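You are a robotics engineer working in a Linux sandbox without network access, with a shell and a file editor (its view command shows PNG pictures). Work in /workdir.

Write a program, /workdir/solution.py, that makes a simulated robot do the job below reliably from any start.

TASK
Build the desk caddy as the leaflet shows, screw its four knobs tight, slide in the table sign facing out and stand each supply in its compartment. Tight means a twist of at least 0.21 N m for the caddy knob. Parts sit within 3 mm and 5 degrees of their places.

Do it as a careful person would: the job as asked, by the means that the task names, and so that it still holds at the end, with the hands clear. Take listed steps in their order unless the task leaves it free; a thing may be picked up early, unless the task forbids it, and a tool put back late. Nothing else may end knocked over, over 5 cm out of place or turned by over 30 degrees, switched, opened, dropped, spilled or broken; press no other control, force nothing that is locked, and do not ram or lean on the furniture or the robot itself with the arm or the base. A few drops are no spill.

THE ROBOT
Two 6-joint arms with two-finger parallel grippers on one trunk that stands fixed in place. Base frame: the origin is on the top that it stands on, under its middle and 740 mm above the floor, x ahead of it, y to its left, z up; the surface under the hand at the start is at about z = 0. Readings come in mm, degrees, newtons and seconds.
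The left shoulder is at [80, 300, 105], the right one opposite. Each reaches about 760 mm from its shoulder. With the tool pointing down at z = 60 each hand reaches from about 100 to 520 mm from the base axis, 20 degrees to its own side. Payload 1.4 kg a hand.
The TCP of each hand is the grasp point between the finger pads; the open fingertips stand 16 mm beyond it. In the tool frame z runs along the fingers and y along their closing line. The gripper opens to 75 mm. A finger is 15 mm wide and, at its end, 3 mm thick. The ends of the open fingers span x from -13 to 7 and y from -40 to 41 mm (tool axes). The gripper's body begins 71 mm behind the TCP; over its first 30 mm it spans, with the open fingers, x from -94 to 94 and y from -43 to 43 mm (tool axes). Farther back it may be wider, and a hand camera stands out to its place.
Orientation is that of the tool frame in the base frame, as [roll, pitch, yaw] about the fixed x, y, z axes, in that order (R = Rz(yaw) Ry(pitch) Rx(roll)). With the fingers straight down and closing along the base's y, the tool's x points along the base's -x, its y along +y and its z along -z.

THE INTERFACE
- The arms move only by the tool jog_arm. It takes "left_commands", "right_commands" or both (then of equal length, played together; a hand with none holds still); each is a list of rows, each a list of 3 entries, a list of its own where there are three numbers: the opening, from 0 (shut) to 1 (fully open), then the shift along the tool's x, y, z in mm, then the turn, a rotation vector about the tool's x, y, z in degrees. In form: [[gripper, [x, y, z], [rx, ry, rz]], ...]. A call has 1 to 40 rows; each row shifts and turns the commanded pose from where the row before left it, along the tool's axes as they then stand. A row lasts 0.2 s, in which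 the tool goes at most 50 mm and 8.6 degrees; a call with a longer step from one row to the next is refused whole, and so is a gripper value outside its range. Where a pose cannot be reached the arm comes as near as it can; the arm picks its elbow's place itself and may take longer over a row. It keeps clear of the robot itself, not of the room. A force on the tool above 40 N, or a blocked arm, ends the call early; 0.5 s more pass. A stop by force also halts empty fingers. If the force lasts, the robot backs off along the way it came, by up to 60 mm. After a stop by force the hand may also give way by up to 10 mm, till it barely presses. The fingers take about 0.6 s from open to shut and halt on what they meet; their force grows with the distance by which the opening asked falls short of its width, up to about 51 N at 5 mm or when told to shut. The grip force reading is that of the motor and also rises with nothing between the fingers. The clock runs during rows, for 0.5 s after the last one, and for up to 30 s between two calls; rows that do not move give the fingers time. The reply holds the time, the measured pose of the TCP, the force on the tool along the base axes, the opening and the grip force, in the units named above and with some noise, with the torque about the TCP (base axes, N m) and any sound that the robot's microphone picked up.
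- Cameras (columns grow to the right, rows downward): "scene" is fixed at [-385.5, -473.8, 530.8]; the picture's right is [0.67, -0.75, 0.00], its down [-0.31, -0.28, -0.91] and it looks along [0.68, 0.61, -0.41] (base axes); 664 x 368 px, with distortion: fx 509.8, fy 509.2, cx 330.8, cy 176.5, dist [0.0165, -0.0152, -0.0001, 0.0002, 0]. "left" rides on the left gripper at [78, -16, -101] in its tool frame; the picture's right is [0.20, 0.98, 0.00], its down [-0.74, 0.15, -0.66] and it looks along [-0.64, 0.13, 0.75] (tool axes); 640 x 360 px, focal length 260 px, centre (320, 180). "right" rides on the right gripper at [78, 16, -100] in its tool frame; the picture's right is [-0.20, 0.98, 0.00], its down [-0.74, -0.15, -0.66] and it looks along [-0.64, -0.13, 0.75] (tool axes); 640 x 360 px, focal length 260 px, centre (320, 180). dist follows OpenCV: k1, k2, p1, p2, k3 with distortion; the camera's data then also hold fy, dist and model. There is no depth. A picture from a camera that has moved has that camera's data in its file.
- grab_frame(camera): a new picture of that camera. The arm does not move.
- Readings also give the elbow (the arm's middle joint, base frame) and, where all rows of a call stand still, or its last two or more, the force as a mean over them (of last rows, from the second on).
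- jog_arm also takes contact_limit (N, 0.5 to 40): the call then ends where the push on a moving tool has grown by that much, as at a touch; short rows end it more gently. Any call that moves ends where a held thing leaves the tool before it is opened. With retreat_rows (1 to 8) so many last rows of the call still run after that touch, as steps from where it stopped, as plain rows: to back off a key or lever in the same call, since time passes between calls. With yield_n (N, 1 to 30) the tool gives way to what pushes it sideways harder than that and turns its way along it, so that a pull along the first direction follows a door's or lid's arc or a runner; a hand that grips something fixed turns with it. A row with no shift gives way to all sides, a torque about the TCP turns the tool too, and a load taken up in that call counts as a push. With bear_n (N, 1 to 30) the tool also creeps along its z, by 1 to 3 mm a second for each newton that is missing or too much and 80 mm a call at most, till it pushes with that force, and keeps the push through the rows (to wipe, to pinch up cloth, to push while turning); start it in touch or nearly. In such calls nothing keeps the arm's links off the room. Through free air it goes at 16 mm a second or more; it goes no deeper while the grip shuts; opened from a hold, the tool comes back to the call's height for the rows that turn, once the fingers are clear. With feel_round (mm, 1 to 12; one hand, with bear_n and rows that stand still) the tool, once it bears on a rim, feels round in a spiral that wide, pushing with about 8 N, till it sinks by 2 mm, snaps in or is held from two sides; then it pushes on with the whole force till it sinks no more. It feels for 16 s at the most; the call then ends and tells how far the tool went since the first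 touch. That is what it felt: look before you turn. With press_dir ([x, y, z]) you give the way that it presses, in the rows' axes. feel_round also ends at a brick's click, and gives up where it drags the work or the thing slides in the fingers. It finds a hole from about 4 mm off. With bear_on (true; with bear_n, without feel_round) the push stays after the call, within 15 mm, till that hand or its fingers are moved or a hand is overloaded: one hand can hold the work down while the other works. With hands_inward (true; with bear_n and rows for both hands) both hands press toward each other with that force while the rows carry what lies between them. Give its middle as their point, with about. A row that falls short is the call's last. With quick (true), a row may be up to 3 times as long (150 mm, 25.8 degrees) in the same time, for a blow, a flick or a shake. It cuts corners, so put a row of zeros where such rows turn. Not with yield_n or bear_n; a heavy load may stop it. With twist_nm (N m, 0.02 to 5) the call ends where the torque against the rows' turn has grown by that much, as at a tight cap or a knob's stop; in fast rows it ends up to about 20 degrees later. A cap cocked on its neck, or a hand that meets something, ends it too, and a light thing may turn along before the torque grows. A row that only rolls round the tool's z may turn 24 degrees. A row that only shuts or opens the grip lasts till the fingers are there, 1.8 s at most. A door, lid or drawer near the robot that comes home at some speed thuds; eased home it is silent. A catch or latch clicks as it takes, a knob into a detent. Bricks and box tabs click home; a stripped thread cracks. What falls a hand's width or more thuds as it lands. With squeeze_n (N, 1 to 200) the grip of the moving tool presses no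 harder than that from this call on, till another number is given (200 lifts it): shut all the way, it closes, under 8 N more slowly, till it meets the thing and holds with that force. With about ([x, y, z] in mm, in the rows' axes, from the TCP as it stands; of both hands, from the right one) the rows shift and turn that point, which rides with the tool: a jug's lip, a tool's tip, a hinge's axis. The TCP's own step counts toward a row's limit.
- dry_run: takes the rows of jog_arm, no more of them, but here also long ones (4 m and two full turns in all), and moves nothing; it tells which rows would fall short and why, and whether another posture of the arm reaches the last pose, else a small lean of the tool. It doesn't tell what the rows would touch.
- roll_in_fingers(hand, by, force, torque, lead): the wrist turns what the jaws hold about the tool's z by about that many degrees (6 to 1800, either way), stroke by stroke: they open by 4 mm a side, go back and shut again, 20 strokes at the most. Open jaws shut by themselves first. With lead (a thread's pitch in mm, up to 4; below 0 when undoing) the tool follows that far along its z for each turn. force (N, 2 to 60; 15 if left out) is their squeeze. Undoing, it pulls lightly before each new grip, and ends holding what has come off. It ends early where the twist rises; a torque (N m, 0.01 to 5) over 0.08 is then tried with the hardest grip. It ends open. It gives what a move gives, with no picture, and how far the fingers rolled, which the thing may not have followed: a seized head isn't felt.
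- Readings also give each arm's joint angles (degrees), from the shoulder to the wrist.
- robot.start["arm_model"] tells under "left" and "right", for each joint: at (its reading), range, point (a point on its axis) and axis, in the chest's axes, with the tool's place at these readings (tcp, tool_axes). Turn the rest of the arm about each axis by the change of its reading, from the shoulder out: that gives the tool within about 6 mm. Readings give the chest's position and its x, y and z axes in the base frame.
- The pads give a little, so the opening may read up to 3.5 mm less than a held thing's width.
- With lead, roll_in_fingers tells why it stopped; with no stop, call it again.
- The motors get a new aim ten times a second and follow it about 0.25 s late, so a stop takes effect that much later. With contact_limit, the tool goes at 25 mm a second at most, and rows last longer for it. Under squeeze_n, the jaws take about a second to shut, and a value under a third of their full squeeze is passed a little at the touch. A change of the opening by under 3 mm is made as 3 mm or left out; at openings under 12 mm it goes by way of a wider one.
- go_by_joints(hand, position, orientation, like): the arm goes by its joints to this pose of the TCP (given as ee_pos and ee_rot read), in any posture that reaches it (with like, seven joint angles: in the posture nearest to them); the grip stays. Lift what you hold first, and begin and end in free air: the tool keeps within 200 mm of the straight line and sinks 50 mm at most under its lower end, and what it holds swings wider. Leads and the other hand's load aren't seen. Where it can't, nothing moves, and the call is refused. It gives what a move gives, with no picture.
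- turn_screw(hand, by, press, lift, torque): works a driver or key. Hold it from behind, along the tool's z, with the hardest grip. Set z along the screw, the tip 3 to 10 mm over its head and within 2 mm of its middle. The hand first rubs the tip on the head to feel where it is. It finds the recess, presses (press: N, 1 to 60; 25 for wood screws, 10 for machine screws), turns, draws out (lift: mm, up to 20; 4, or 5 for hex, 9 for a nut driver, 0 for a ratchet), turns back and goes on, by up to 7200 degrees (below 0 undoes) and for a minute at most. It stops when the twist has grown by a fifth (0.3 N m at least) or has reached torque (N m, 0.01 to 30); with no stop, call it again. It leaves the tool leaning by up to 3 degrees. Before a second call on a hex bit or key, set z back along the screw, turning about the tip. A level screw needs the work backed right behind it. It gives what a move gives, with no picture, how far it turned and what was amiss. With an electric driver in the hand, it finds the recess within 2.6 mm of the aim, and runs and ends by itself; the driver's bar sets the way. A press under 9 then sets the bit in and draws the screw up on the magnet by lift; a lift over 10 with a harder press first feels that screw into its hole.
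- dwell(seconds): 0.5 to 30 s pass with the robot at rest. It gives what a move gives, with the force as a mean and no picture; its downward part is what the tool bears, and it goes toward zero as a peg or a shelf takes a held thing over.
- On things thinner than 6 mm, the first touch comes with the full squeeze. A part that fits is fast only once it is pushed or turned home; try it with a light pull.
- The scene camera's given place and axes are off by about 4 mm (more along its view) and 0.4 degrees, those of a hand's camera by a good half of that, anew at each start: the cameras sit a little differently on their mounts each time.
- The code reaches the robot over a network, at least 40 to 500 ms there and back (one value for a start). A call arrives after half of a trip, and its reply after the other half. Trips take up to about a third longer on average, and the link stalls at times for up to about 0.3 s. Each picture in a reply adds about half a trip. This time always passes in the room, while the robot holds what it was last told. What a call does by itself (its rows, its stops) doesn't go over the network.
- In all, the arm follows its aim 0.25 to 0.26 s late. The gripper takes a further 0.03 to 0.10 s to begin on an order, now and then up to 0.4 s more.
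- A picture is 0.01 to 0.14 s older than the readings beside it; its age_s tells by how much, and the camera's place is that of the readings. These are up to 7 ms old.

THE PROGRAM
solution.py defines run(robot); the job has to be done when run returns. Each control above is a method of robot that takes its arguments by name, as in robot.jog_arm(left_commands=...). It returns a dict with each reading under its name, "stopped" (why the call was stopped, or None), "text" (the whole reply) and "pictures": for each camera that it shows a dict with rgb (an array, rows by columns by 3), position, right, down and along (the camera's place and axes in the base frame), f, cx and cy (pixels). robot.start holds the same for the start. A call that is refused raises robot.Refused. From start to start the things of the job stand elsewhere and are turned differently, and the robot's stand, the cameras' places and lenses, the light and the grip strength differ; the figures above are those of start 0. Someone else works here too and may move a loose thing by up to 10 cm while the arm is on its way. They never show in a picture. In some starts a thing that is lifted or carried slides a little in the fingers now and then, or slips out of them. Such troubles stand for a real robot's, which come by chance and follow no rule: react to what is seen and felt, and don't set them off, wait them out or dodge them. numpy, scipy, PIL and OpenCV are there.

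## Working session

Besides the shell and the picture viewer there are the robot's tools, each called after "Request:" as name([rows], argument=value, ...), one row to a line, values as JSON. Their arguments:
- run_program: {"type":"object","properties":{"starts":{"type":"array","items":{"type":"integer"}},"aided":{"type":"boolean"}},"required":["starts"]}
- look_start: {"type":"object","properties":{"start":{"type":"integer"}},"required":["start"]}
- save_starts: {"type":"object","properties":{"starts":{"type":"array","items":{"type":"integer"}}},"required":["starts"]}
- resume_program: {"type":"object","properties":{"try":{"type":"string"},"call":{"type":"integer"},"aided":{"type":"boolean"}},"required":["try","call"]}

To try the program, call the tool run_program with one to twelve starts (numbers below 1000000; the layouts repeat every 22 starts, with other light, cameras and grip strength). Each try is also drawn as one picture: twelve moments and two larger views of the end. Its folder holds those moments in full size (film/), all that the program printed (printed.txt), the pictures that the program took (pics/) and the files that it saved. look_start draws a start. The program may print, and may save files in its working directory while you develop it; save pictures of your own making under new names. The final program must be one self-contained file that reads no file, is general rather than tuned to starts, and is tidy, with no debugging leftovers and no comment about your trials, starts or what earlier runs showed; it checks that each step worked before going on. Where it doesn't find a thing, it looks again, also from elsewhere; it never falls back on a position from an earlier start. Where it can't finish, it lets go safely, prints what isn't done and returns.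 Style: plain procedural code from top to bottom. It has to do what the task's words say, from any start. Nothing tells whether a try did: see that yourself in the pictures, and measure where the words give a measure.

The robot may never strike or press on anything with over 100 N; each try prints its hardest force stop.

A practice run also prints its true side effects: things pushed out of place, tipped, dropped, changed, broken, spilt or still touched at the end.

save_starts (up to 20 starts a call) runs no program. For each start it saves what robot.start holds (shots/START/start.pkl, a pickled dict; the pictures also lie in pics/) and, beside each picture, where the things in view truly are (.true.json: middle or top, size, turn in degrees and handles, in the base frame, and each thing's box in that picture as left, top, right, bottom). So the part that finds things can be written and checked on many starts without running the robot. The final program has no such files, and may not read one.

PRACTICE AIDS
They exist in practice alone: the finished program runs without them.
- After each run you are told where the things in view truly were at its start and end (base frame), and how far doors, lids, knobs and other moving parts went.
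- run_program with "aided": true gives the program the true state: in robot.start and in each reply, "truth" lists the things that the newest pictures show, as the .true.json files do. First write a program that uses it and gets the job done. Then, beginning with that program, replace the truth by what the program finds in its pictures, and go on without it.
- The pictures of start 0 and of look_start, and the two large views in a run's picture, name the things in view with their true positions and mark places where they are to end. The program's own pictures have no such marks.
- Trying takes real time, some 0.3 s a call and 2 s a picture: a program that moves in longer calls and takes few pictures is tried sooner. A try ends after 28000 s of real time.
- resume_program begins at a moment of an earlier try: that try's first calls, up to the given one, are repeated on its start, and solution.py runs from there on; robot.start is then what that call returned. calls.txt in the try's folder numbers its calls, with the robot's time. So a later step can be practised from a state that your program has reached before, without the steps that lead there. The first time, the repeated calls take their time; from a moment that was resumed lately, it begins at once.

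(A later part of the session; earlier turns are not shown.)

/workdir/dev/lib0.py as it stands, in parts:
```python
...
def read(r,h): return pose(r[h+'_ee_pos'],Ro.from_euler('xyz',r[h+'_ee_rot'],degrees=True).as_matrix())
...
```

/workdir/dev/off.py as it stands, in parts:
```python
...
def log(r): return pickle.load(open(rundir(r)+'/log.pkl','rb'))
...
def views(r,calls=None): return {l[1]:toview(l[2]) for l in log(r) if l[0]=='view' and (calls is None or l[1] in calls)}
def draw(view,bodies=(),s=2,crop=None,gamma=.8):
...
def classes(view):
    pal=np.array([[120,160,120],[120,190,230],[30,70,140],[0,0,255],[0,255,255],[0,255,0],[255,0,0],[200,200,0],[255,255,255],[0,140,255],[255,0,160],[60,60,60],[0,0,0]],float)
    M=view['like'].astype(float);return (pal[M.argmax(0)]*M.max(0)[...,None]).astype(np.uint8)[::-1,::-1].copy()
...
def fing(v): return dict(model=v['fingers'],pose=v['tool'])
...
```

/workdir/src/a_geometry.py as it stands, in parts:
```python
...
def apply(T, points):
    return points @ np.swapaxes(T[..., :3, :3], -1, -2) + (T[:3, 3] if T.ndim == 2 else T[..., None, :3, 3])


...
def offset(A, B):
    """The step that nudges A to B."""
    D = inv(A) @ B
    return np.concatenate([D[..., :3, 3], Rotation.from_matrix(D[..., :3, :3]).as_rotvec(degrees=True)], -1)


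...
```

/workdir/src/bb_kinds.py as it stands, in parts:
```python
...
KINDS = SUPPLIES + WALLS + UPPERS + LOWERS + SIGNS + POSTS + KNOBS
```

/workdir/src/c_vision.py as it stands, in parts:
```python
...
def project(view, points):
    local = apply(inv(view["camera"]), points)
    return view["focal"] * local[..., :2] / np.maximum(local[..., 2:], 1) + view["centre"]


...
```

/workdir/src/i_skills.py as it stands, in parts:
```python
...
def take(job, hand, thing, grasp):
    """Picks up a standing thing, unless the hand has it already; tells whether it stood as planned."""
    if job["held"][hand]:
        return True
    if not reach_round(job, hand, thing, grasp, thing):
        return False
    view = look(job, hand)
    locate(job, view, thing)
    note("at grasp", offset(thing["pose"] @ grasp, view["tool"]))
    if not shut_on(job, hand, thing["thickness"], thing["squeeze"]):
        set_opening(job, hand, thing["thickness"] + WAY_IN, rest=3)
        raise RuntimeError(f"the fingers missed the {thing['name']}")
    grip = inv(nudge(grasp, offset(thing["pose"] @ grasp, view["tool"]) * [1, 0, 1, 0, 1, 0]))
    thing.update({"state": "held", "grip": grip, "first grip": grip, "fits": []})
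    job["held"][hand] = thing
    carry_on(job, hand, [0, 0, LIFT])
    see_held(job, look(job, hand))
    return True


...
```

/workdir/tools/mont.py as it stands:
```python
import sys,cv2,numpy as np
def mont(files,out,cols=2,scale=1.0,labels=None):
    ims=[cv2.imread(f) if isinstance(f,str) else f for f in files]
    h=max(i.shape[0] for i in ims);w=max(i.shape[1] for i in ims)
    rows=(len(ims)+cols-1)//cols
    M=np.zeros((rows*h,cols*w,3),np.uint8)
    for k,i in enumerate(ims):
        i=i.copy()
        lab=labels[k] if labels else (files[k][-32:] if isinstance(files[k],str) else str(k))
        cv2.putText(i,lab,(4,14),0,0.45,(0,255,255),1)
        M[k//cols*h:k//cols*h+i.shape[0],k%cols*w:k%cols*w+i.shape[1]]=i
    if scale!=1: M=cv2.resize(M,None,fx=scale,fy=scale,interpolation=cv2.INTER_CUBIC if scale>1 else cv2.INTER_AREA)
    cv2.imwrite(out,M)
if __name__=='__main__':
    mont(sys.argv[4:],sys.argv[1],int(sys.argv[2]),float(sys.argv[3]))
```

```bash
cd /workdir && ls runs | tail -5 && grep -n -E "Trouble|choice|STOPPED|seated|found|width" runs/027_start0/printed.txt | cut -c1-170 | head -90
```

```text
025_start9
026_start0
027_start0
027_start1
027_start13
50:[93 180s] found glue bottle 0.81 [ 78.81 128.1    0.  ] -0.0 [0.]
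87:[93 180s] found crayon tube 0.73 [371.    60.09   0.  ] 0.0 [0.]
118:[93 180s] found glue stick 0.84 [ 130.27 -156.01    0.  ] 0.01 [0.]
159:[93 180s] found pencil tube 0.84 [228.72 -60.08   0.  ] -0.0 [0.]
258:[93 180s] found red wall 0.8 [212.17 408.8    5.  ] -90.05 [ 0.92 -0.41]
370:[93 180s] found yellow wall 0.96 [299.81 406.25   5.  ] -90.27 [ 1.07 -0.47]
471:[93 180s] found green wall 0.85 [343.38 405.74   5.  ] -90.74 [ 0.95 -0.39]
600:[93 180s] found blue wall 0.66 [255.78 407.51   5.  ] -90.31 [0.24 0.  ]
624:[93 180s] found upper divider 0.82 [302.43  46.08   5.  ] -90.85 [0.]
804:[93 180s] found table sign 0.73 [195.69  45.41   5.  ] -90.56 [ 0.2 -2.5]
909:[93 180s] found post 0.91 [333.11 507.4    0.  ] 125.85 [ 3.3   2.42 -0.15  0.73]
910:[93 180s] found post 0.9 [305.52 584.88   0.  ] -94.97 [ 2.69  0.32 -0.43  1.95]
911:[93 180s] found post 0.87 [241.74 529.71   0.  ] -58.58 [ 0.14  0.11 -0.05 -0.02]
912:[93 180s] found post 0.78 [327.08 633.52   0.  ] 178.88 [0.18 0.16 0.02 0.04]
980:[93 180s] found knob 0.75 [146.38 -46.09   0.  ] 0.0 [0.]
981:[93 180s] found knob 0.71 [406.86 180.48   0.  ] 0.0 [0.]
982:[93 180s] found knob 0.62 [413.2  352.13   0.  ] -0.0 [0.]
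983:[93 180s] found knob 0.6 [380.15 -66.55   0.  ] 0.0 [0.]
1029:[111 241s] found lower divider 0.92 [261.58  45.38   5.  ] 89.6 [0.]
1032:[111 241s] choice build left post 0.9 15.0 [-54. -54.] 0.0
1037:[115 256s] choice build left post 0.89 15.0 [-54. -54.] 0.0
1047:[122 264s] width 23.6 24
1055:[129 274s] STOPPED jog_arm stopped in row 4 (left hand): the held thing left the tool; the commanded pose is now the measured one
1058:Trouble: the post does not sit in the fingers as it should
1270:Trouble: the post is nowhere to be seen
1456:Trouble: the post is nowhere to be seen
1532:[278 577s] found post 0.45 [277.92  94.53   0.  ] 166.13 [-0.05 -0.05 -0.18 -0.18]
1534:[278 577s] choice build left post 2.25 15.0 [ 54. -54.] 90.0
1539:[282 590s] choice build left post 2.16 15.0 [ 54. -54.] 90.0
1544:[285 595s] choice build left post 2.49 15.0 [ 54. -54.] 90.0
1557:[294 608s] width 23.2 24
1699:Trouble: the post does not go in
1702:[415 810s] choice build left post 2.09 16.11 [-54. -54.] 0.0
1733:[445 860s] seated post 0.82 0.92 [-0.9  -0.2  -0.45  0.15  0.12 -0.54]
1736:[445 860s] choice build left post 2.15 15.0 [ 54. -54.] 90.0
1749:[454 874s] width 23.4 24
1872:Trouble: the post does not go in
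1875:[561 1062s] choice build left post 3.59 17.57 [ 54. -54.] 90.0
1991:Trouble: the post does not go in
1994:[662 1241s] choice build left post 2.31 18.86 [ 54. -54.] 90.0
2124:Trouble: the post does not go in
2127:[772 1427s] choice build left post 2.18 20.2 [ 54. -54.] 90.0
2190:[828 1517s] seated post 0.96 0.95 [-0.43  0.02 -1.22  0.63  0.72  0.39]
2193:[828 1517s] choice build left post 3.5 15.0 [-54.  54.] -90.0
2198:[831 1528s] choice build left post 4.3 0.0 [-54.  54.] -90.0
2211:[840 1544s] width 23.4 24
2236:[864 1578s] seated post 0.86 0.94 [ 0.64 -0.93 -1.37 -0.21 -0.4   0.72]
2238:Trouble: no hand can take the post
2240:Trouble: no hand can take the post
```

View /workdir/runs/027_start0/film.png

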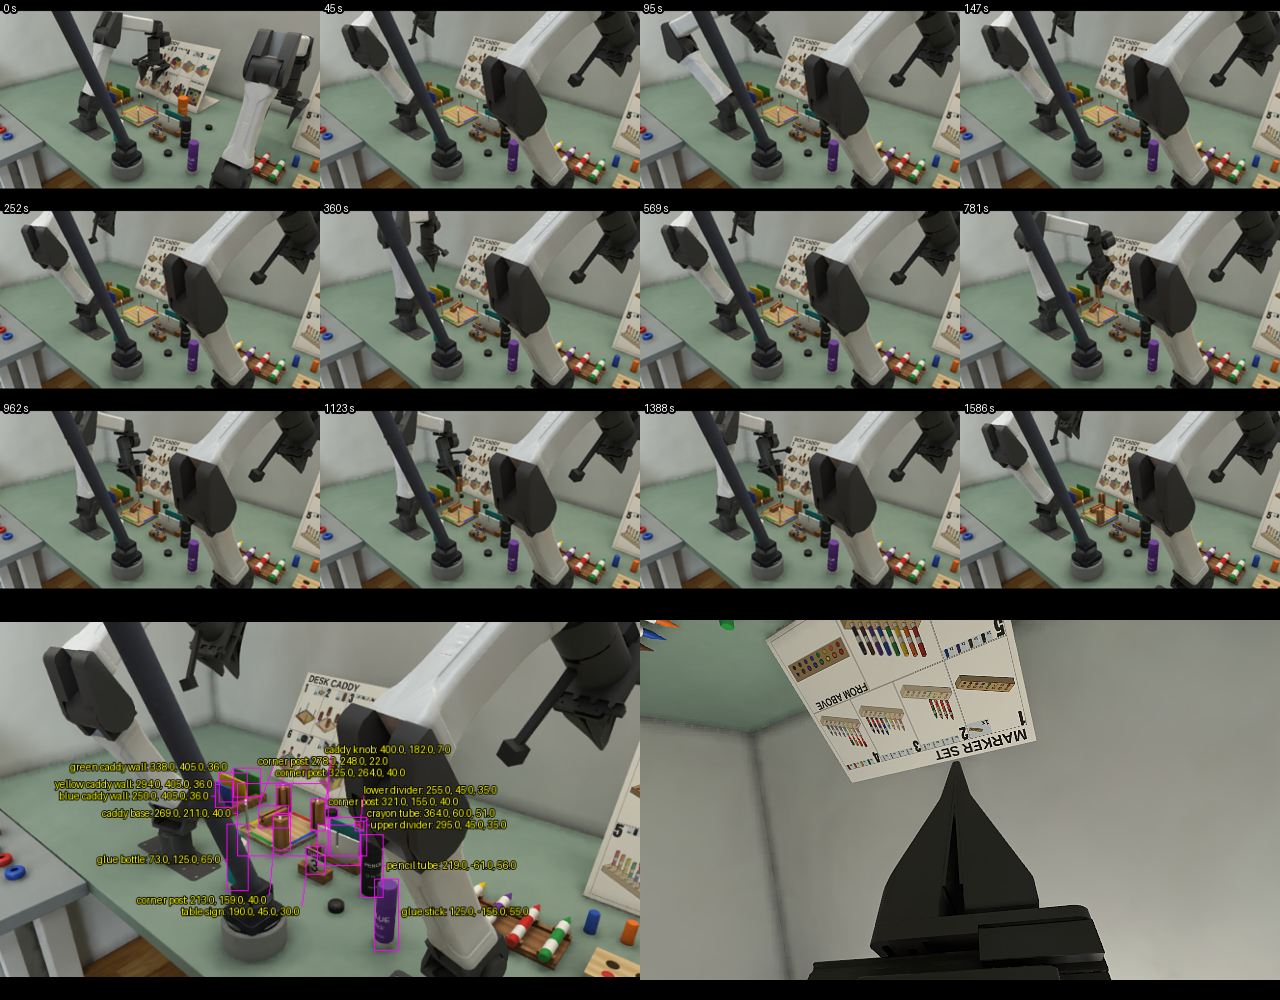

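```bash
cd /workdir && sed -n 1030,1062p runs/027_start0/printed.txt | cut -c1-190; cat > dev/u1.py <<'EOF'
exec(open('/workdir/dev/off.py').read())
r=sys.argv[1];a,b=int(sys.argv[2]),int(sys.argv[3]);key=sys.argv[4] if len(sys.argv)>4 else None
for l in log(r):
    if l[0]=='call' and a<=l[1]<=b:
        k,R=l[3],l[4];h='left' if 'left_commands' in k or k.get('camera')=='left' else 'right'
        print(l[1],l[2],h,len(k.get(h+'_commands',[])),{x:y for x,y in k.items() if 'commands' not in x},R.get('t'),R.get(h+'_ee_pos'),R.get(h+'_ee_rot'),'F',R.get(h+'_wrist_force'),'w',R.get(h+'_gripper_width'),R.get(h+'_finger_force'),R.get('stopped'),[(x,y) for x,y in R.items() if 'sound' in x or 'hear' in x])
        if key: print('     ',[(t['centre'],t.get('yaw'),t.get('tilt')) for t in R.get('truth') or [] if key in t['name']]) if l[2]=='grab_frame' else 0
EOF
python3 dev/u1.py 027_start0 120 132 post | cut -c1-330
```

```text
[111 241s] CHECKPOINT before post
[111 241s] direct post 0.9
[111 241s] choice build left post 0.9 15.0 [-54. -54.] 0.0
[114 254s] signs [ 5.52  4.03 -0.42  1.07]
[114 254s] locate post 0.99 0.95 [  0.78  -0.1    0.22   0.44  -0.42 -23.41]
[115 256s] CHECKPOINT before post
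[115 256s] direct post 0.89
[115 256s] choice build left post 0.89 15.0 [-54. -54.] 0.0
[117 257s] signs [ 7.82  5.93 -0.43  1.46]
[117 257s] locate post 0.93 0.94 [-0.65  0.33  0.82 -0.26 -0.05 -0.28]
[117 257s] reach miss [  0.58  -1.12 -26.91  -0.22  -0.02  -0.6 ]
[119 260s] signs [10.46  7.76 -0.8   1.91]
[119 260s] locate post 0.87 0.95 [-0.94 -0.46  0.4  -0.19 -0.51  0.27]
[119 260s] reach miss [0.01 0.69 1.62 0.17 0.18 0.39]
[121 262s] signs [13.1   9.48 -1.09  2.54]
[121 262s] locate post 0.9 0.95 [ 0.19 -0.09  0.26 -0.38 -0.04  0.24]
[121 262s] at grasp [-1.13  1.54 -1.43  0.38  0.55  0.62]
[122 264s] width 23.6 24
[124 266s] in hand post 0.84 0.83 [ 0.15 -1.73  0.06  0.72  0.92  3.18]
[126 270s] locate caddy 0.94 0.96 [-0.26  0.31  0.8   0.27  0.34 -0.32]
[126 270s] in hand post 0.69 0.67 [-0.    0.24  0.23  0.02  0.11  0.48]
[126 270s] CHECKPOINT over the seat post
[128 272s] locate caddy 0.93 0.95 [ 0.88 -0.1   0.08  0.12 -0.01  0.28]
[128 272s] in hand post 0.87 0.74 [-0.96  0.87  0.44  0.19  0.31 -3.3 ]
[128 272s] line up miss [-3.81  3.1   0.61  0.26  0.38 -3.6 ]
[129 274s] STOPPED jog_arm stopped in row 4 (left hand): the held thing left the tool; the commanded pose is now the measured one
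[130 274s] locate caddy 0.8 0.76 [ 0.19  0.1  -0.04  0.11 -0.21  0.06]
[130 274s] in hand post 0.0 0.0 [ 0.71 -1.37 -0.19 -1.16  1.82 -0.16]
Trouble: the post does not sit in the fingers as it should
[131 276s] CHECKPOINT before post
[144 298s] likely post 0.81 [260. 338.] 100.0
[144 298s] likely post 0.8 [278.  44.] -120.0
[144 298s] likely post 0.78 [170.  74.] 10.0
120 jog_arm left 4 {} 261.7 [327.2, 501.5, 57.0] [-178.1, 14.0, -165.4] F [-1.7, 0.2, 1.7] w 44.2 0.0 None []
121 grab_frame left 0 {'camera': 'left'} None None None F None w None None None []
      [([234.0, 522.0, 33.0], 33.0, 0), ([325.0, 504.0, 33.0], 103.0, 0), ([297.0, 580.0, 33.0], -103.0, 0), ([320.0, 632.0, 33.0], 33.0, 0)]
122 jog_arm left 6 {'squeeze_n': 200} 264.0 [326.6, 500.7, 56.1] [-178.0, 13.9, -165.4] F [-0.7, 0.4, 2.5] w 23.6 51.0 None []
123 jog_arm left 5 {} 265.7 [325.1, 499.5, 71.2] [-177.5, 12.8, -165.2] F [-1.3, -1.1, -2.8] w 23.6 51.5 None []
124 grab_frame left 0 {'camera': 'left'} None None None F None w None None None []
      [([234.0, 522.0, 33.0], 33.0, 0), ([323.0, 504.0, 48.0], 103.0, 2), ([297.0, 580.0, 33.0], -103.0, 0), ([320.0, 632.0, 33.0], 33.0, 0)]
125 jog_arm left 16 {} 270.1 [309.1, 158.2, 154.8] [-179.8, 12.6, 175.2] F [4.3, -1.6, 2.2] w 23.6 50.9 None []
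126 grab_frame left 0 {'camera': 'left'} None None None F None w None None None []
      [([311.0, 156.0, 133.0], 84.0, 0)]
127 jog_arm left 6 {} 272.4 [308.8, 158.3, 139.1] [-179.2, 12.7, 175.2] F [2.7, -3.4, 1.1] w 23.6 50.7 None []
128 grab_frame left 0 {'camera': 'left'} None None None F None w None None None []
      [([310.0, 154.0, 117.0], 83.0, 0)]
129 jog_arm left 6 {} 274.5 [311.2, 159.6, 144.0] [180.0, 13.2, 178.2] F [0.0, -0.4, -0.3] w 0.0 39.0 stopped in row 4 (left hand): the held thing left the tool; the commanded pose is now the measured one []
130 grab_frame left 0 {'camera': 'left'} None None None F None w None None None []
      [([283.0, 259.0, 22.0], 104.0, 90)]
131 jog_arm left 2 {} 276.0 [310.3, 160.3, 145.3] [179.9, 13.0, 178.2] F [-3.0, 0.8, -2.5] w 0.0 39.1 None []
132 jog_arm left 8 {} 278.9 [287.7, 88.0, 183.8] [-149.6, 4.5, -166.1] F [3.9, -1.6, 2.4] w 0.0 39.2 None []
```

```bash
cd /workdir && for s in 13 1; do echo == $s; grep -n -E "Trouble|choice|STOPPED|seated|width" runs/027_start$s/printed.txt | cut -c1-150 | head -60; done
```

```text
== 13
1092:[129 286s] choice build left post 0.6 15.0 [54. 54.] 180.0
1102:[137 303s] width 23.2 24
1123:[158 332s] seated post 0.95 0.97 [ 0.39 -1.28  0.91 -0.58 -0.08  1.75]
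1126:[158 332s] choice build left post 0.91 15.0 [-54.  54.] -90.0
1136:[165 344s] width 23.2 24
1159:[188 379s] seated post 0.9 0.96 [-0.15 -0.39 -0.36 -0.26  0.15  0.33]
1162:[188 379s] choice build left post 1.1 15.0 [ 54. -54.] 90.0
1175:[197 394s] width 23.6 24
1204:[226 443s] seated post 0.97 0.99 [ 2.17 -2.55 -1.89 -1.58 -1.36  1.43]
1207:[226 443s] choice build left post 1.14 15.0 [-54. -54.] 0.0
1220:[235 458s] width 23.6 24
1357:[349 633s] seated post 0.85 0.96 [ 0.27 -1.12 -1.01 -0.4  -0.22 -0.33]
1360:[349 633s] choice build left yellow wall 0.6 10.0 [54. -0.] 90.0
1365:[352 638s] choice build left yellow wall 0.61 10.0 [54. -0.] 90.0
1370:[355 641s] choice build left yellow wall 0.61 10.0 [54. -0.] 90.0
1378:Trouble: the yellow wall is not where it was
1490:[373 676s] choice build left green wall 0.99 10.0 [ 0. 54.] 180.0
1503:[383 698s] width 8.4 8.8
1527:[407 734s] seated green wall 0.97 0.87 [ 0.05  0.23 -0.57  0.13 -0.28  0.46]
1530:[407 734s] choice build left blue wall 1.09 10.0 [-54.   0.] -90.0
1543:[416 747s] width 8.0 8.8
1574:[445 790s] seated blue wall 0.95 0.87 [-0.09 -0.02  0.06  0.38 -0.09  0.01]
1577:[445 790s] choice build left yellow wall 2.51 0.0 [54. -0.] 90.0
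1590:[454 805s] width 8.4 8.8
1623:[486 861s] seated yellow wall 0.87 0.94 [-0.66 -0.51 -0.5  -0.12  0.05  0.54]
1626:[486 861s] choice slide_caddy right post 3.25 0.0 [190.65  20.77] 47.05
1633:[495 888s] width 23.2 24
1637:[500 894s] choice build left red wall 2.56 0.0 [  0. -54.] 0.0
1650:[510 914s] width 11.8 8.8
1651:Trouble: the fingers missed the red wall
1654:[512 918s] choice build left red wall 3.47 15.0 [  0. -54.] 0.0
1667:[521 937s] width 13.7 8.8
1668:Trouble: the fingers missed the red wall
1671:[523 941s] choice build left red wall 3.88 0.0 [  0. -54.] 0.0
1684:[532 958s] width 11.8 8.8
1685:Trouble: the fingers missed the red wall
1688:[534 962s] choice build left red wall 4.58 15.0 [  0. -54.] 0.0
1701:[543 994s] width 13.7 8.8
1702:Trouble: the fingers missed the red wall
1705:[545 998s] choice build left red wall 3.04 15.0 [  0. -54.] 0.0
1718:[554 1010s] width 13.3 8.8
1719:Trouble: the fingers missed the red wall
1722:[556 1014s] choice build left red wall 3.83 0.0 [  0. -54.] 0.0
1735:[565 1031s] width 11.8 8.8
1736:Trouble: the fingers missed the red wall
1739:[567 1036s] choice build left red wall 3.95 0.0 [  0. -54.] 0.0
1752:[576 1052s] width 11.4 8.8
1753:Trouble: the fingers missed the red wall
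1756:[578 1056s] choice build left red wall 2.82 0.0 [  0. -54.] 0.0
1769:[587 1068s] width 11.8 8.8
1770:Trouble: the fingers missed the red wall
== 1
1035:[109 253s] choice build right post 1.17 15.0 [54. 54.] 180.0
1048:[118 270s] width 23.2 24
1069:[139 298s] seated post 0.97 0.96 [ 0.38  0.53 -0.17  0.64 -0.31 -0.33]
1072:[139 298s] choice build right post 1.54 0.0 [-54. -54.] 0.0
1082:[146 310s] width 23.2 24
1106:[170 347s] seated post 0.86 0.98 [ 0.25  1.46 -1.18  0.57 -0.14 -0.24]
1109:[170 347s] choice build right post 2.1 15.0 [ 54. -54.] 90.0
1119:[177 359s] width 23.2 24
1140:[198 389s] seated post 0.9 0.98 [-1.52  0.31  1.06  0.39  0.74 -1.32]
1143:[198 389s] choice build right post 2.2 30.0 [-54.  54.] -90.0
1156:[207 403s] width 23.5 24
1160:Trouble: the caddy is not where it was
1169:[226 440s] choice build right post 1.71 27.26 [-54.  54.] -90.0
1172:Trouble: the caddy is not where it was
1181:[243 482s] choice build right post 1.79 27.26 [-54.  54.] -90.0
1184:Trouble: the caddy is not where it was
1193:[260 522s] choice build right post 2.69 27.26 [-54.  54.] -90.0
1196:Trouble: the caddy is not where it was
1205:[277 566s] choice build right post 3.38 27.26 [-54.  54.] -90.0
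1208:Trouble: the caddy is not where it was
1217:[294 609s] choice build right post 2.79 27.26 [-54.  54.] -90.0
1220:Trouble: the caddy is not where it was
1229:[311 648s] choice build right post 3.19 27.26 [-54.  54.] -90.0
1232:Trouble: the caddy is not where it was
1241:[328 693s] choice slide_caddy left post 2.97 15.0 [ 255.48 -190.63] -104.17
1248:[337 718s] width 23.2 24
1252:[342 724s] choice build right post 2.12 27.26 [-54.  54.] -90.0
1255:Trouble: the caddy is not where it was
1264:[360 764s] choice build right post 1.95 27.26 [-54.  54.] -90.0
1267:Trouble: the caddy is not where it was
```

```bash
cd /workdir && cat > dev/u2.py <<'EOF'
exec(open('/workdir/dev/off.py').read())
# u2.py RUN calls [names] : draws views with the things as known before the fit
r=sys.argv[1];calls=[int(c) for c in sys.argv[2].split(',')];V=views(r,calls);ims=[]
for c,v in V.items():
    im=draw(v,[],s=float(sys.argv[3]) if len(sys.argv)>3 else 1);cv2.putText(im,str(c),(5,20),0,.7,(0,255,255),2);ims.append(im)
    if len(sys.argv)>4: ims.append(cv2.resize(classes(v),im.shape[1::-1]))
while len(ims)%2: ims.append(0*ims[0])
cv2.imwrite('/workdir/v/u2.png',np.vstack([np.hstack(ims[i:i+2]) for i in range(0,len(ims),2)]))
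EOF
python3 dev/u2.py 027_start1 211,345 1 c; sed -n 1156,1161p runs/027_start1/printed.txt; cp v/u2.png v/u2a.png; python3 dev/u2.py 027_start13 507,509,564,586 1; sed -n 1637,1651p runs/027_start13/printed.txt
```

```text
[207 403s] width 23.5 24
[209 405s] in hand post 0.76 0.85 [-0.17 -2.   -0.64 -2.69  0.12 -0.11]
[211 409s] locate caddy 0.86 0.0 [ 0.39  0.15 -0.46 -0.16  0.1  -0.13]
[211 409s] locate caddy 0.86 0.0 [ 0.39  0.15 -0.46 -0.16  0.1  -0.13]
Trouble: the caddy is not where it was
[212 411s] CHECKPOINT before post
[500 894s] choice build left red wall 2.56 0.0 [  0. -54.] 0.0
[503 904s] signs [ 0.94 -0.19]
[503 904s] locate red wall 0.85 0.93 [ 3.05 -1.9  -3.06 -0.52 -0.66 -1.38]
[503 904s] reach miss [ -1.     6.16 -32.72  -0.79   0.11  -1.48]
[505 907s] signs [ 1.44 -0.19]
[505 907s] locate red wall 0.92 0.91 [ 2.31 -0.12 -0.86 -0.19 -0.52 -0.22]
[505 907s] reach miss [-2.13  6.09  2.29 -0.28  0.58  0.69]
[507 909s] signs [ 1.94 -0.19]
[507 909s] locate red wall 0.77 0.9 [-1.55  0.42  1.35  0.42  0.6   0.27]
[507 909s] reach miss [-1.1  -0.81  1.62  0.44 -0.2  -0.04]
[509 911s] signs [ 2.44 -0.19]
[509 911s] locate red wall 0.77 0.83 [ 0.93  0.07 -0.39 -0.09 -0.16 -0.06]
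[509 911s] at grasp [-0.66 -1.19 -0.45  0.33 -0.13 -0.11]
[510 914s] width 11.8 8.8
Trouble: the fingers missed the red wall
```

View /workdir/v/u2a.png

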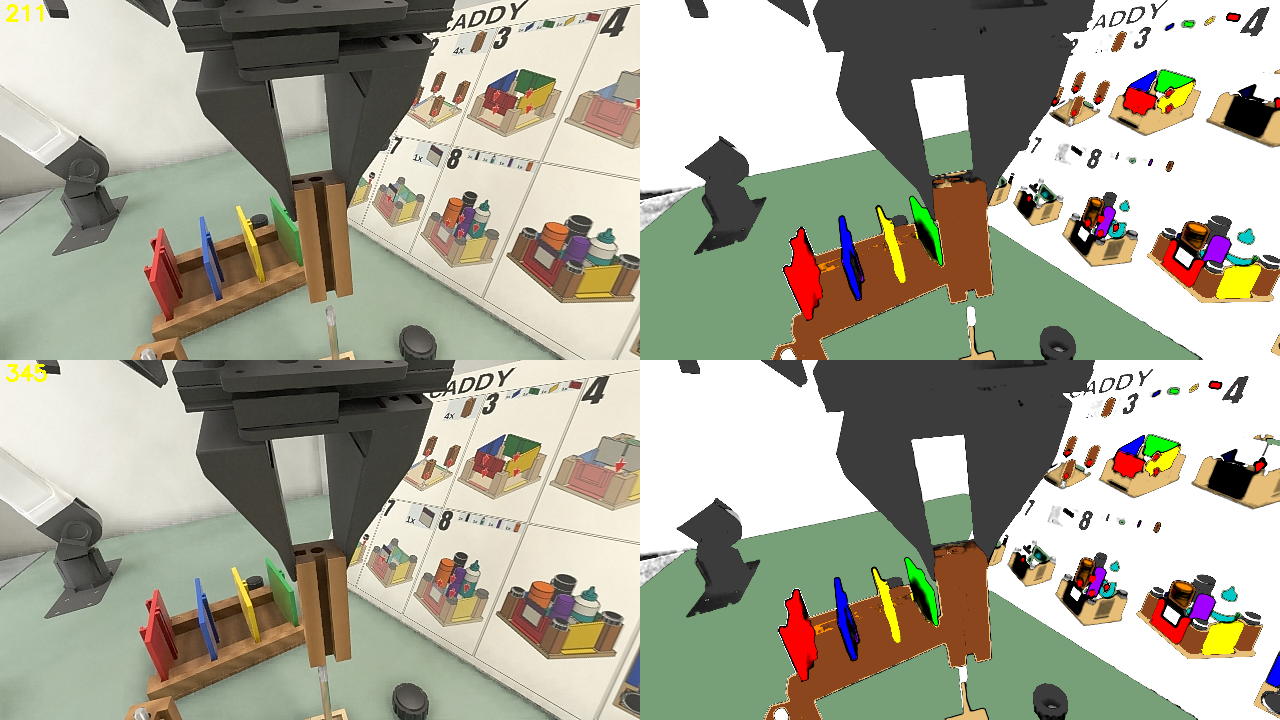

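View /workdir/v/u2.png

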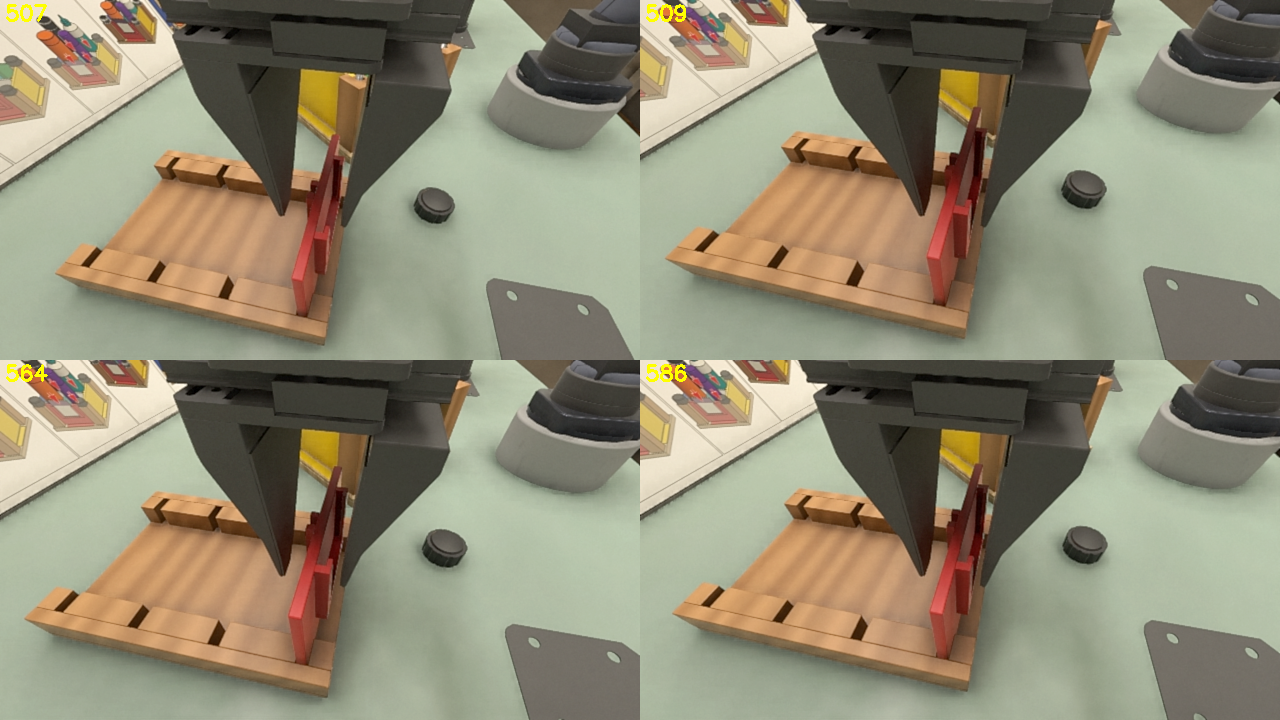

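```bash
cd /workdir && sed -n 1557,1700p runs/027_start0/printed.txt | sed -E 's/  +/ /g' | grep -v -E "locate caddy|in hand" | cut -c1-120 | head -50;  echo; sed -n 1220,1357p runs/027_start13/printed.txt | sed -E 's/  +/ /g' | grep -v -E "locate caddy|in hand" | cut -c1-120 | head -80
```

```text
[294 608s] width 23.2 24
[298 616s] CHECKPOINT over the seat post
[300 618s] line up miss [ 1.4 2.33 2.28 0.13 -0.3 -0.02]
[302 620s] line up miss [-1.36 0.28 -1.88 -0.02 0.18 -0.07]
[304 622s] line up miss [-0.67 -0.71 -0.97 0.13 -0.19 0.24]
[305 624s] lower 66.5 [-0.99 -0.85 68.86 0.13 0.01 0.24] [3.8, -0.9, 2.0]
[306 626s] lower 56.44 [-0.63 -1.2 58.75 0.22 0.01 0.22] [3.4, -1.1, 1.8]
[307 627s] lower 48.38 [-0.81 -0.72 50.57 0.22 0.11 0.22] [3.4, -0.2, 1.3]
[308 629s] lower 40.31 [-0.64 -0.94 43.58 0.21 0.21 0.21] [2.4, -1.9, 2.4]
[309 630s] lower 32.25 [-0.97 -1. 36.1 0.3 0.41 0.19] [3.1, -1.2, 2.5]
[310 633s] jiggle [-1.07 -1.03 34.39 0.39 0.4 -0.14]
[311 634s] lower 24.19 [-1.77 -1.37 30.33 0.29 0.6 -0.01] [-0.3, -0.6, 1.5]
[312 636s] jiggle [-1.52 -0.78 28.11 0.48 0.6 -0.16]
[313 638s] jiggle [-1.4 -1.09 27.11 0.48 0.61 0.14]
[314 640s] lower 16.12 [-1.72 -0.8 26.43 0.48 0.71 0.14] [3.3, -1.6, 8.7]
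[315 642s] jiggle [-1.81 -0.59 26.59 0.47 1.11 0.03]
[316 644s] jiggle [-1.89 -0.61 26.62 0.56 1.32 0.31]
[317 647s] jiggle [-2. -0.23 26.73 0.66 1.44 0.68]
[318 651s] lower 85.5 [ 0.09 -1.12 84.02 0.48 0.61 0.24] [-2.6, 0.1, -3.4]
[320 653s] line up miss [-1.9 -1.05 0.32 -0.31 0.12 -0.39]
[322 655s] line up miss [ 1.39 -1.71 -0.81 0.12 -0.2 0.01]
[324 658s] line up miss [-0.06 0.02 2.1 -0.44 -0.2 -0.21]
[325 660s] lower 66.5 [-0.53 -0.05 66.5 -0.44 -0.2 -0.21] [3.0, -2.2, 2.3]
[326 661s] lower 56.44 [-0.1 -0.07 55.2 -0.44 -0.2 -0.21] [3.3, -1.6, 1.6]
[327 663s] lower 48.38 [-0.43 -0.32 48.52 -0.45 -0.1 -0.21] [3.4, -1.9, 2.4]
[328 664s] lower 40.31 [-0.41 -1.14 39.42 -0.17 0.1 -0.19] [4.9, -2.2, 1.6]
[329 666s] lower 32.25 [-0.33 -1.37 33.33 -0.17 0.2 -0.19] [2.3, -0.8, 1.1]
[330 667s] lower 24.19 [-0.91 -0.58 26.75 -0.18 0.4 -0.29] [0.7, -0.6, 3.0]
[331 668s] lower 16.12 [-1.54 -1.25 26.41 -0.09 0.8 -0.11] [2.5, -0.4, 9.7]
[332 671s] jiggle [-1.6 -1.2 26.45 0.17 1.2 -0.29]
[333 673s] jiggle [-1.53 -0.29 26.38 0.28 1.43 0.18]
[334 675s] jiggle [-1.74 -0.39 26.35 0.19 1.22 0.21]
[335 680s] lower 85.5 [-0.1 -1.01 81.64 0.11 0.41 -0.07] [-2.3, -0.1, -3.9]
[337 682s] line up miss [-2.34 1.03 -0.2 0.2 0.01 -0.63]
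[339 684s] line up miss [-1.05 -0.35 0.03 0.04 0.39 0.02]
[341 686s] line up miss [-0.52 -0.21 0.35 0.05 -0.47 0.17]
[342 688s] lower 66.5 [-0.45 -0.66 66.35 0.05 -0.47 0.17] [2.5, -1.0, 1.2]
[343 689s] lower 56.44 [-0.31 0.21 55.85 0.05 -0.47 0.17] [2.9, -1.6, 1.1]
[344 691s] lower 48.38 [-0.93 0.16 49.28 0.04 -0.27 0.17] [2.0, -1.7, 1.5]
[345 692s] lower 40.31 [-1.74 -0.02 42. 0.13 -0.07 0.25] [2.1, -0.8, 2.2]
[346 694s] lower 32.25 [-1.28 -0.04 33.61 0.13 0.03 0.25] [0.5, -0.9, 1.2]
[347 695s] lower 24.19 [-1.7 -0.08 26.82 0.12 0.13 0.25] [-0.5, -0.2, 1.4]
[348 697s] lower 16.12 [-1.9 -0.19 26.42 0.12 0.13 0.25] [3.2, -2.7, 9.6]
[349 699s] jiggle [-1.89 0.21 26.49 0.2 0.63 0.12]
[350 701s] jiggle [-1.97 0.47 26.54 0.38 1.05 0.26]
[351 704s] jiggle [-2.09 0.67 26.41 0.39 0.85 0.46]
[352 708s] lower 85.5 [-0.32 -0.33 81.5 0.13 -0.07 0.25] [-1.8, 0.8, -3.3]
[354 710s] line up miss [-2.14 0.37 -1.87 0.25 0.32 -0.25]
[356 712s] line up miss [-1.46 0.48 -1.84 -0.06 0.38 -0.09]
[358 714s] line up miss [ 0.59 -0.93 -0.25 -0.12 -0.25 0.05]

[235 458s] width 23.6 24
[239 463s] CHECKPOINT over the seat post
[241 466s] line up miss [-6.74 2.11 -3.53 0.68 0.09 -2.03]
[243 468s] line up miss [ 2.63 -1.7 -0.39 -0.49 0.06 -0.05]
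[245 470s] line up miss [ 0.13 0.41 3.91 -0.86 0.05 -2.95]
[247 473s] line up miss [-1.69 2.55 3.8 1.3 1.01 -3.27]
[249 475s] line up miss [ 1.56 -2.35 -2.16 -1.09 -0.99 1.54]
[251 478s] line up miss [ 2.02 -1.71 -0.85 -0.1 -0.18 3.68]
[253 480s] line up miss [-1.3 1.41 -0.79 -0.14 -0.4 -2.33]
[255 482s] line up miss [-1.98 3.68 -0.3 1.25 0.77 -3.98]
[257 485s] line up miss [ 0.17 -0.23 -0.97 0.18 0.15 0.44]
[258 487s] lower 66.5 [-0.08 -0.35 74.8 -0.39 0.67 0.42] [0.1, -5.0, 5.6]
[259 488s] lower 85.5 [-0.35 -1.4 89.38 -0.88 0.92 0.38] [-2.6, 7.2, -5.4]
[261 490s] line up miss [ 0.9 -2.95 2.74 -3. -0.97 0.4 ]
[263 493s] line up miss [ 1. -0.99 -1.35 0.55 0.27 1.11]
[265 495s] line up miss [-0.22 0.36 -1.4 0.23 -0.18 -0.72]
[266 497s] lower 66.5 [-0.65 0.13 69.31 -0.1 0.33 -0.78] [0.7, -3.5, 1.8]
[267 499s] lower 56.44 [-0.7 0.4 57.77 0.14 0.2 -0.82] [0.1, -3.4, 1.2]
[268 500s] lower 48.38 [-0.83 0.35 50.38 0.24 0.23 -0.81] [0.6, -5.0, 2.1]
[269 502s] lower 40.31 [-0.97 0.75 41.99 0.33 0.25 -0.81] [1.1, -4.1, 1.4]
[270 503s] lower 32.25 [-0.65 0.77 33.49 0.33 0.25 -0.81] [0.2, -5.1, 2.5]
[271 505s] lower 24.19 [-0.98 0.97 26.47 0.31 0.35 -0.83] [1.7, -4.5, 1.7]
[272 506s] lower 16.12 [-0.69 1.13 19.04 0.19 0.42 -0.86] [0.1, -4.5, 1.8]
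[273 508s] lower 8.06 [-1.02 1.21 10.11 0.06 0.47 -0.79] [-0.1, -5.3, 1.5]
[274 509s] lower -3.0 [-1.31 0.89 4.36 -0.08 0.64 -0.85] [-0.2, -3.4, 2.4]
[275 511s] jiggle [-1.47 0.76 4.29 -0.22 0.81 -1. ]
[276 514s] jiggle [-1.16 -0.74 4.12 -0.54 0.82 -0.85]
[277 516s] jiggle [-1.11 -1.06 3.88 -0.74 0.76 -0.76]
[278 521s] lower 85.5 [-0.58 -0.05 90.13 -0.75 0.86 -0.88] [-0.5, 1.7, -1.4]
[280 523s] line up miss [-2.33 2.49 1.94 -0.26 -0.12 -1.94]
[282 526s] line up miss [-0.18 -0.54 2.78 -0.16 0.06 0.23]
[283 528s] lower 66.5 [-0.57 -0.61 64.11 0.16 0.05 0.17] [-0.1, -4.8, 2.1]
[284 529s] lower 56.44 [-0.66 0.53 52.13 0.28 -0.02 0.2 ] [0.7, -6.0, 2.0]
[285 531s] lower 48.38 [-0.63 0.65 43.54 0.38 0.01 0.21] [1.8, -4.4, 1.8]
[286 532s] lower 40.31 [-0.54 1.03 35.56 0.48 0.03 0.21] [1.4, -5.3, 1.8]
[287 534s] lower 32.25 [-0.47 1.18 27.96 0.48 0.03 0.21] [0.8, -5.0, 1.8]
[288 535s] lower 24.19 [-0.13 1.12 19.93 0.44 0.23 0.06] [0.2, -5.9, 1.7]
[289 537s] lower 16.12 [-0.36 1.11 13.19 0.31 0.29 0.13] [0.8, -4.8, 0.7]
[290 538s] lower 8.06 [-0.55 1.16 4.74 0.17 0.45 0.08] [1.3, -4.5, 0.7]
[291 540s] lower -3.0 [-1.38 1.09 3.45 -0. 0.7 0.1 ] [1.0, -5.7, 5.9]
[292 542s] jiggle [-1.31 0.27 3.3 -0.47 0.99 -0.23]
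[293 544s] jiggle [-1.21 -0.13 3.19 -0.57 0.96 -0.14]
[294 547s] jiggle [-0.89 -0.92 3.24 -0.8 0.99 0.12]
[295 552s] lower 85.5 [ 0.23 0.16 84.01 -0.43 0.8 0.12] [-2.2, 5.4, -2.8]
[297 554s] line up miss [-3.28 1.09 1.58 -0.17 0.25 -0.11]
[299 556s] line up miss [-0.29 -0.61 -2.04 0.05 -0.22 -0.36]
[300 558s] lower 66.5 [-0.15 -0.66 74. -0.62 0.41 -0.39] [1.0, -4.4, 5.0]
[301 560s] lower 85.5 [ 0.22 -1.74 88.71 -0.73 0.48 -0.42] [-3.0, 6.3, -2.8]
[303 562s] line up miss [-0.72 -0.16 0.77 0. -0.04 -0.23]
[304 564s] lower 66.5 [-1.55 0.18 62.2 0.31 -0.07 -0.19] [0.8, -6.8, 2.9]
[305 566s] lower 56.44 [-0.73 0.36 53.12 0.43 -0.14 -0.16] [0.7, -4.8, 0.9]
[306 567s] lower 48.38 [-0.42 0.61 44.06 0.55 -0.21 -0.13] [0.2, -6.3, 1.0]
[307 569s] lower 40.31 [-0.46 1.24 35.98 0.65 -0.19 -0.12] [0.6, -5.6, 1.2]
[308 570s] lower 32.25 [-0.59 1.41 27.85 0.62 -0.09 -0.15] [0.3, -4.5, 1.8]
[309 572s] lower 24.19 [-0.27 1.29 20.43 0.51 -0.02 -0.18] [1.0, -5.5, 2.1]
[310 573s] lower 16.12 [-0.52 0.93 13.69 0.38 0.04 -0.11] [0.4, -5.1, 1.6]
[311 575s] lower 8.06 [-0.55 0.81 6.56 0.26 0.11 -0.14] [0.3, -4.5, 1.7]
[312 576s] lower -3.0 [-1.18 0.46 3.83 -0.02 0.44 -0.25] [0.0, -5.3, 5.9]
[313 578s] jiggle [-1.37 -0.29 3.69 -0.39 0.75 -0.47]
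[314 581s] jiggle [-1.61 -0.48 3.52 -0.65 0.87 -0.24]
[315 583s] jiggle [-1.01 -1.6 3.4 -0.85 0.81 -0.05]
[316 588s] lower 85.5 [ 0.28 1.28 85.43 -0.26 0.59 -0.22] [-2.5, 4.8, -3.0]
[318 590s] line up miss [-2.4 1.16 0.19 -0.09 0.13 -0.88]
[320 593s] line up miss [-0.66 0.96 -2.55 0.57 -0.18 -0.08]
[322 595s] line up miss [ 0.56 -0.38 -4.69 0.68 -0.62 2.15]
[324 598s] line up miss [ 1.78 -0.8 -4.21 1.12 -0.14 2.93]
[326 600s] line up miss [ 0.21 1.15 -1.9 0.27 -0.17 0.41]
[327 602s] lower 66.5 [ 0.5 1.34 72.3 0.03 0.08 0.42] [1.8, -6.4, 5.4]
[328 604s] lower 85.5 [-0.82 0.35 87.28 -0.34 0.5 0.46] [-1.1, 3.2, -2.9]
[330 606s] line up miss [-0.81 1.03 -0.31 0.25 0.22 0.11]
[332 608s] line up miss [-0.57 -0.16 3.4 -0. 0.39 -0.12]
[334 611s] line up miss [ 0.83 0.73 -2.02 0.13 -0.35 -0.03]
[335 613s] lower 66.5 [ 0.07 -2.07 67.29 -0.23 0.08 0.01] [1.7, -5.2, 2.0]
[336 614s] lower 56.44 [ 0.76 -0.6 56.94 -0.35 0.15 0.08] [1.2, -5.9, 1.7]
[337 616s] lower 48.38 [ 0.61 -0.14 48.85 -0.25 0.16 0.08] [2.5, -6.2, 1.9]
[338 617s] lower 40.31 [ 0.45 -0.02 40.25 -0.15 0.18 0.09] [1.7, -7.5, 1.6]
[339 619s] lower 32.25 [ 0.35 -0.09 34.65 -0.16 0.18 0.09] [0.6, -6.2, 1.0]
[340 620s] lower 24.19 [ 0.39 0.01 26.21 -0.18 0.37 0.03] [1.0, -5.5, 1.4]
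[341 622s] lower 16.12 [ 0.62 -0.16 18.59 -0.29 0.45 -0. ] [0.8, -5.3, 1.4]
[342 623s] lower 8.06 [ 0.44 -0.24 12.06 -0.41 0.52 0.06] [-0.5, -4.9, 2.8]
```

```bash
cd /workdir && sed -n 1218,1250p runs/027_start13/printed.txt | sed -E 's/  +/ /g' | grep -E "in hand|at grasp" | cut -c1-120; cat > dev/u3.py <<'EOF'
exec(open('/workdir/dev/off.py').read())
# u3.py RUN calls name : the held thing as it was thought to be at each view, cropped
r=sys.argv[1];calls=[int(c) for c in sys.argv[2].split(',')];V=views(r,calls);ims=[]
for c,v in V.items():
    t=[t for t in v['things'] if t['state']=='held'][0];t['model']=[k for k in KINDS if k['name']==t['name']][0]['model']
    p=project(v,apply(t['pose'],t['model']['points']));m=np.array([639,359])-(p.min(0)+p.max(0))/2;m=np.clip(m,[53,85],[640-53,360-85])
    print(c,offset(t['first grip'],t['grip']),t['grip'][:3,3],t['grip'][1,:3])
    im=draw(v,[t,fing(v)],s=4,crop=(m[0],m[1],53,85));im=cv2.resize(im,(424,680));cv2.putText(im,str(c),(5,20),0,.7,(0,255,255),2);ims.append(im)
cv2.imwrite('/workdir/v/u3.png',np.hstack(ims))
EOF
python3 dev/u3.py 027_start13 243,247,253
```

```text
[234 455s] at grasp [-0.08 -0.34 0.09 -1.13 -0.18 -1.17]
[237 459s] in hand post 0.75 0.72 [ 0.94 -2.05 -1.25 -0.17 0.8 4.21]
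[239 463s] in hand post 0.92 0.0 [-1.5 1.98 1.02 0.51 0.42 -4.69]
[241 466s] in hand post 0.93 0.92 [-0.04 -0.01 -0.07 0.18 0. -0.55]
[243 468s] in hand post 0.76 0.84 [-0.14 0.09 0.34 -0.62 -0.14 -0.68]
[245 470s] in hand post 0.72 0.71 [-0.93 1.07 0.92 -0.39 0.01 -2.82]
[247 473s] in hand post 0.6 0.6 [-1.88 3.52 1.21 1.56 0.68 -3.46]
[249 475s] in hand post 0.49 0.52 [ 1.59 -2.59 -0.62 -1.31 -0.82 1.65]
[251 478s] in hand post 0.9 0.58 [ 1.39 -1.79 -1.3 0.1 -0.03 3.71]
[253 480s] in hand post 0.76 0.76 [-0.93 1.21 0.92 -0.24 0.04 -2.58]
[255 482s] in hand post 0.6 0.57 [-2.24 3.96 1.59 1.35 0.69 -4.09]
[257 485s] in hand post 0.41 0.42 [ 1.15 -1.55 -0.66 -0.38 -0.44 1.33]
243 [-0.02 -0.01 -0.04  0.09  0.   -0.28] [12.63 -0.71 54.25] [1.   0.01 0.02]
247 [-0.  0.  0.  0.  0.  0.] [13.42 -1.62 53.02] [1.   0.07 0.02]
253 [0. 0. 0. 0. 0. 0.] [12.64 -0.83 54.09] [1.   0.03 0.02]
```

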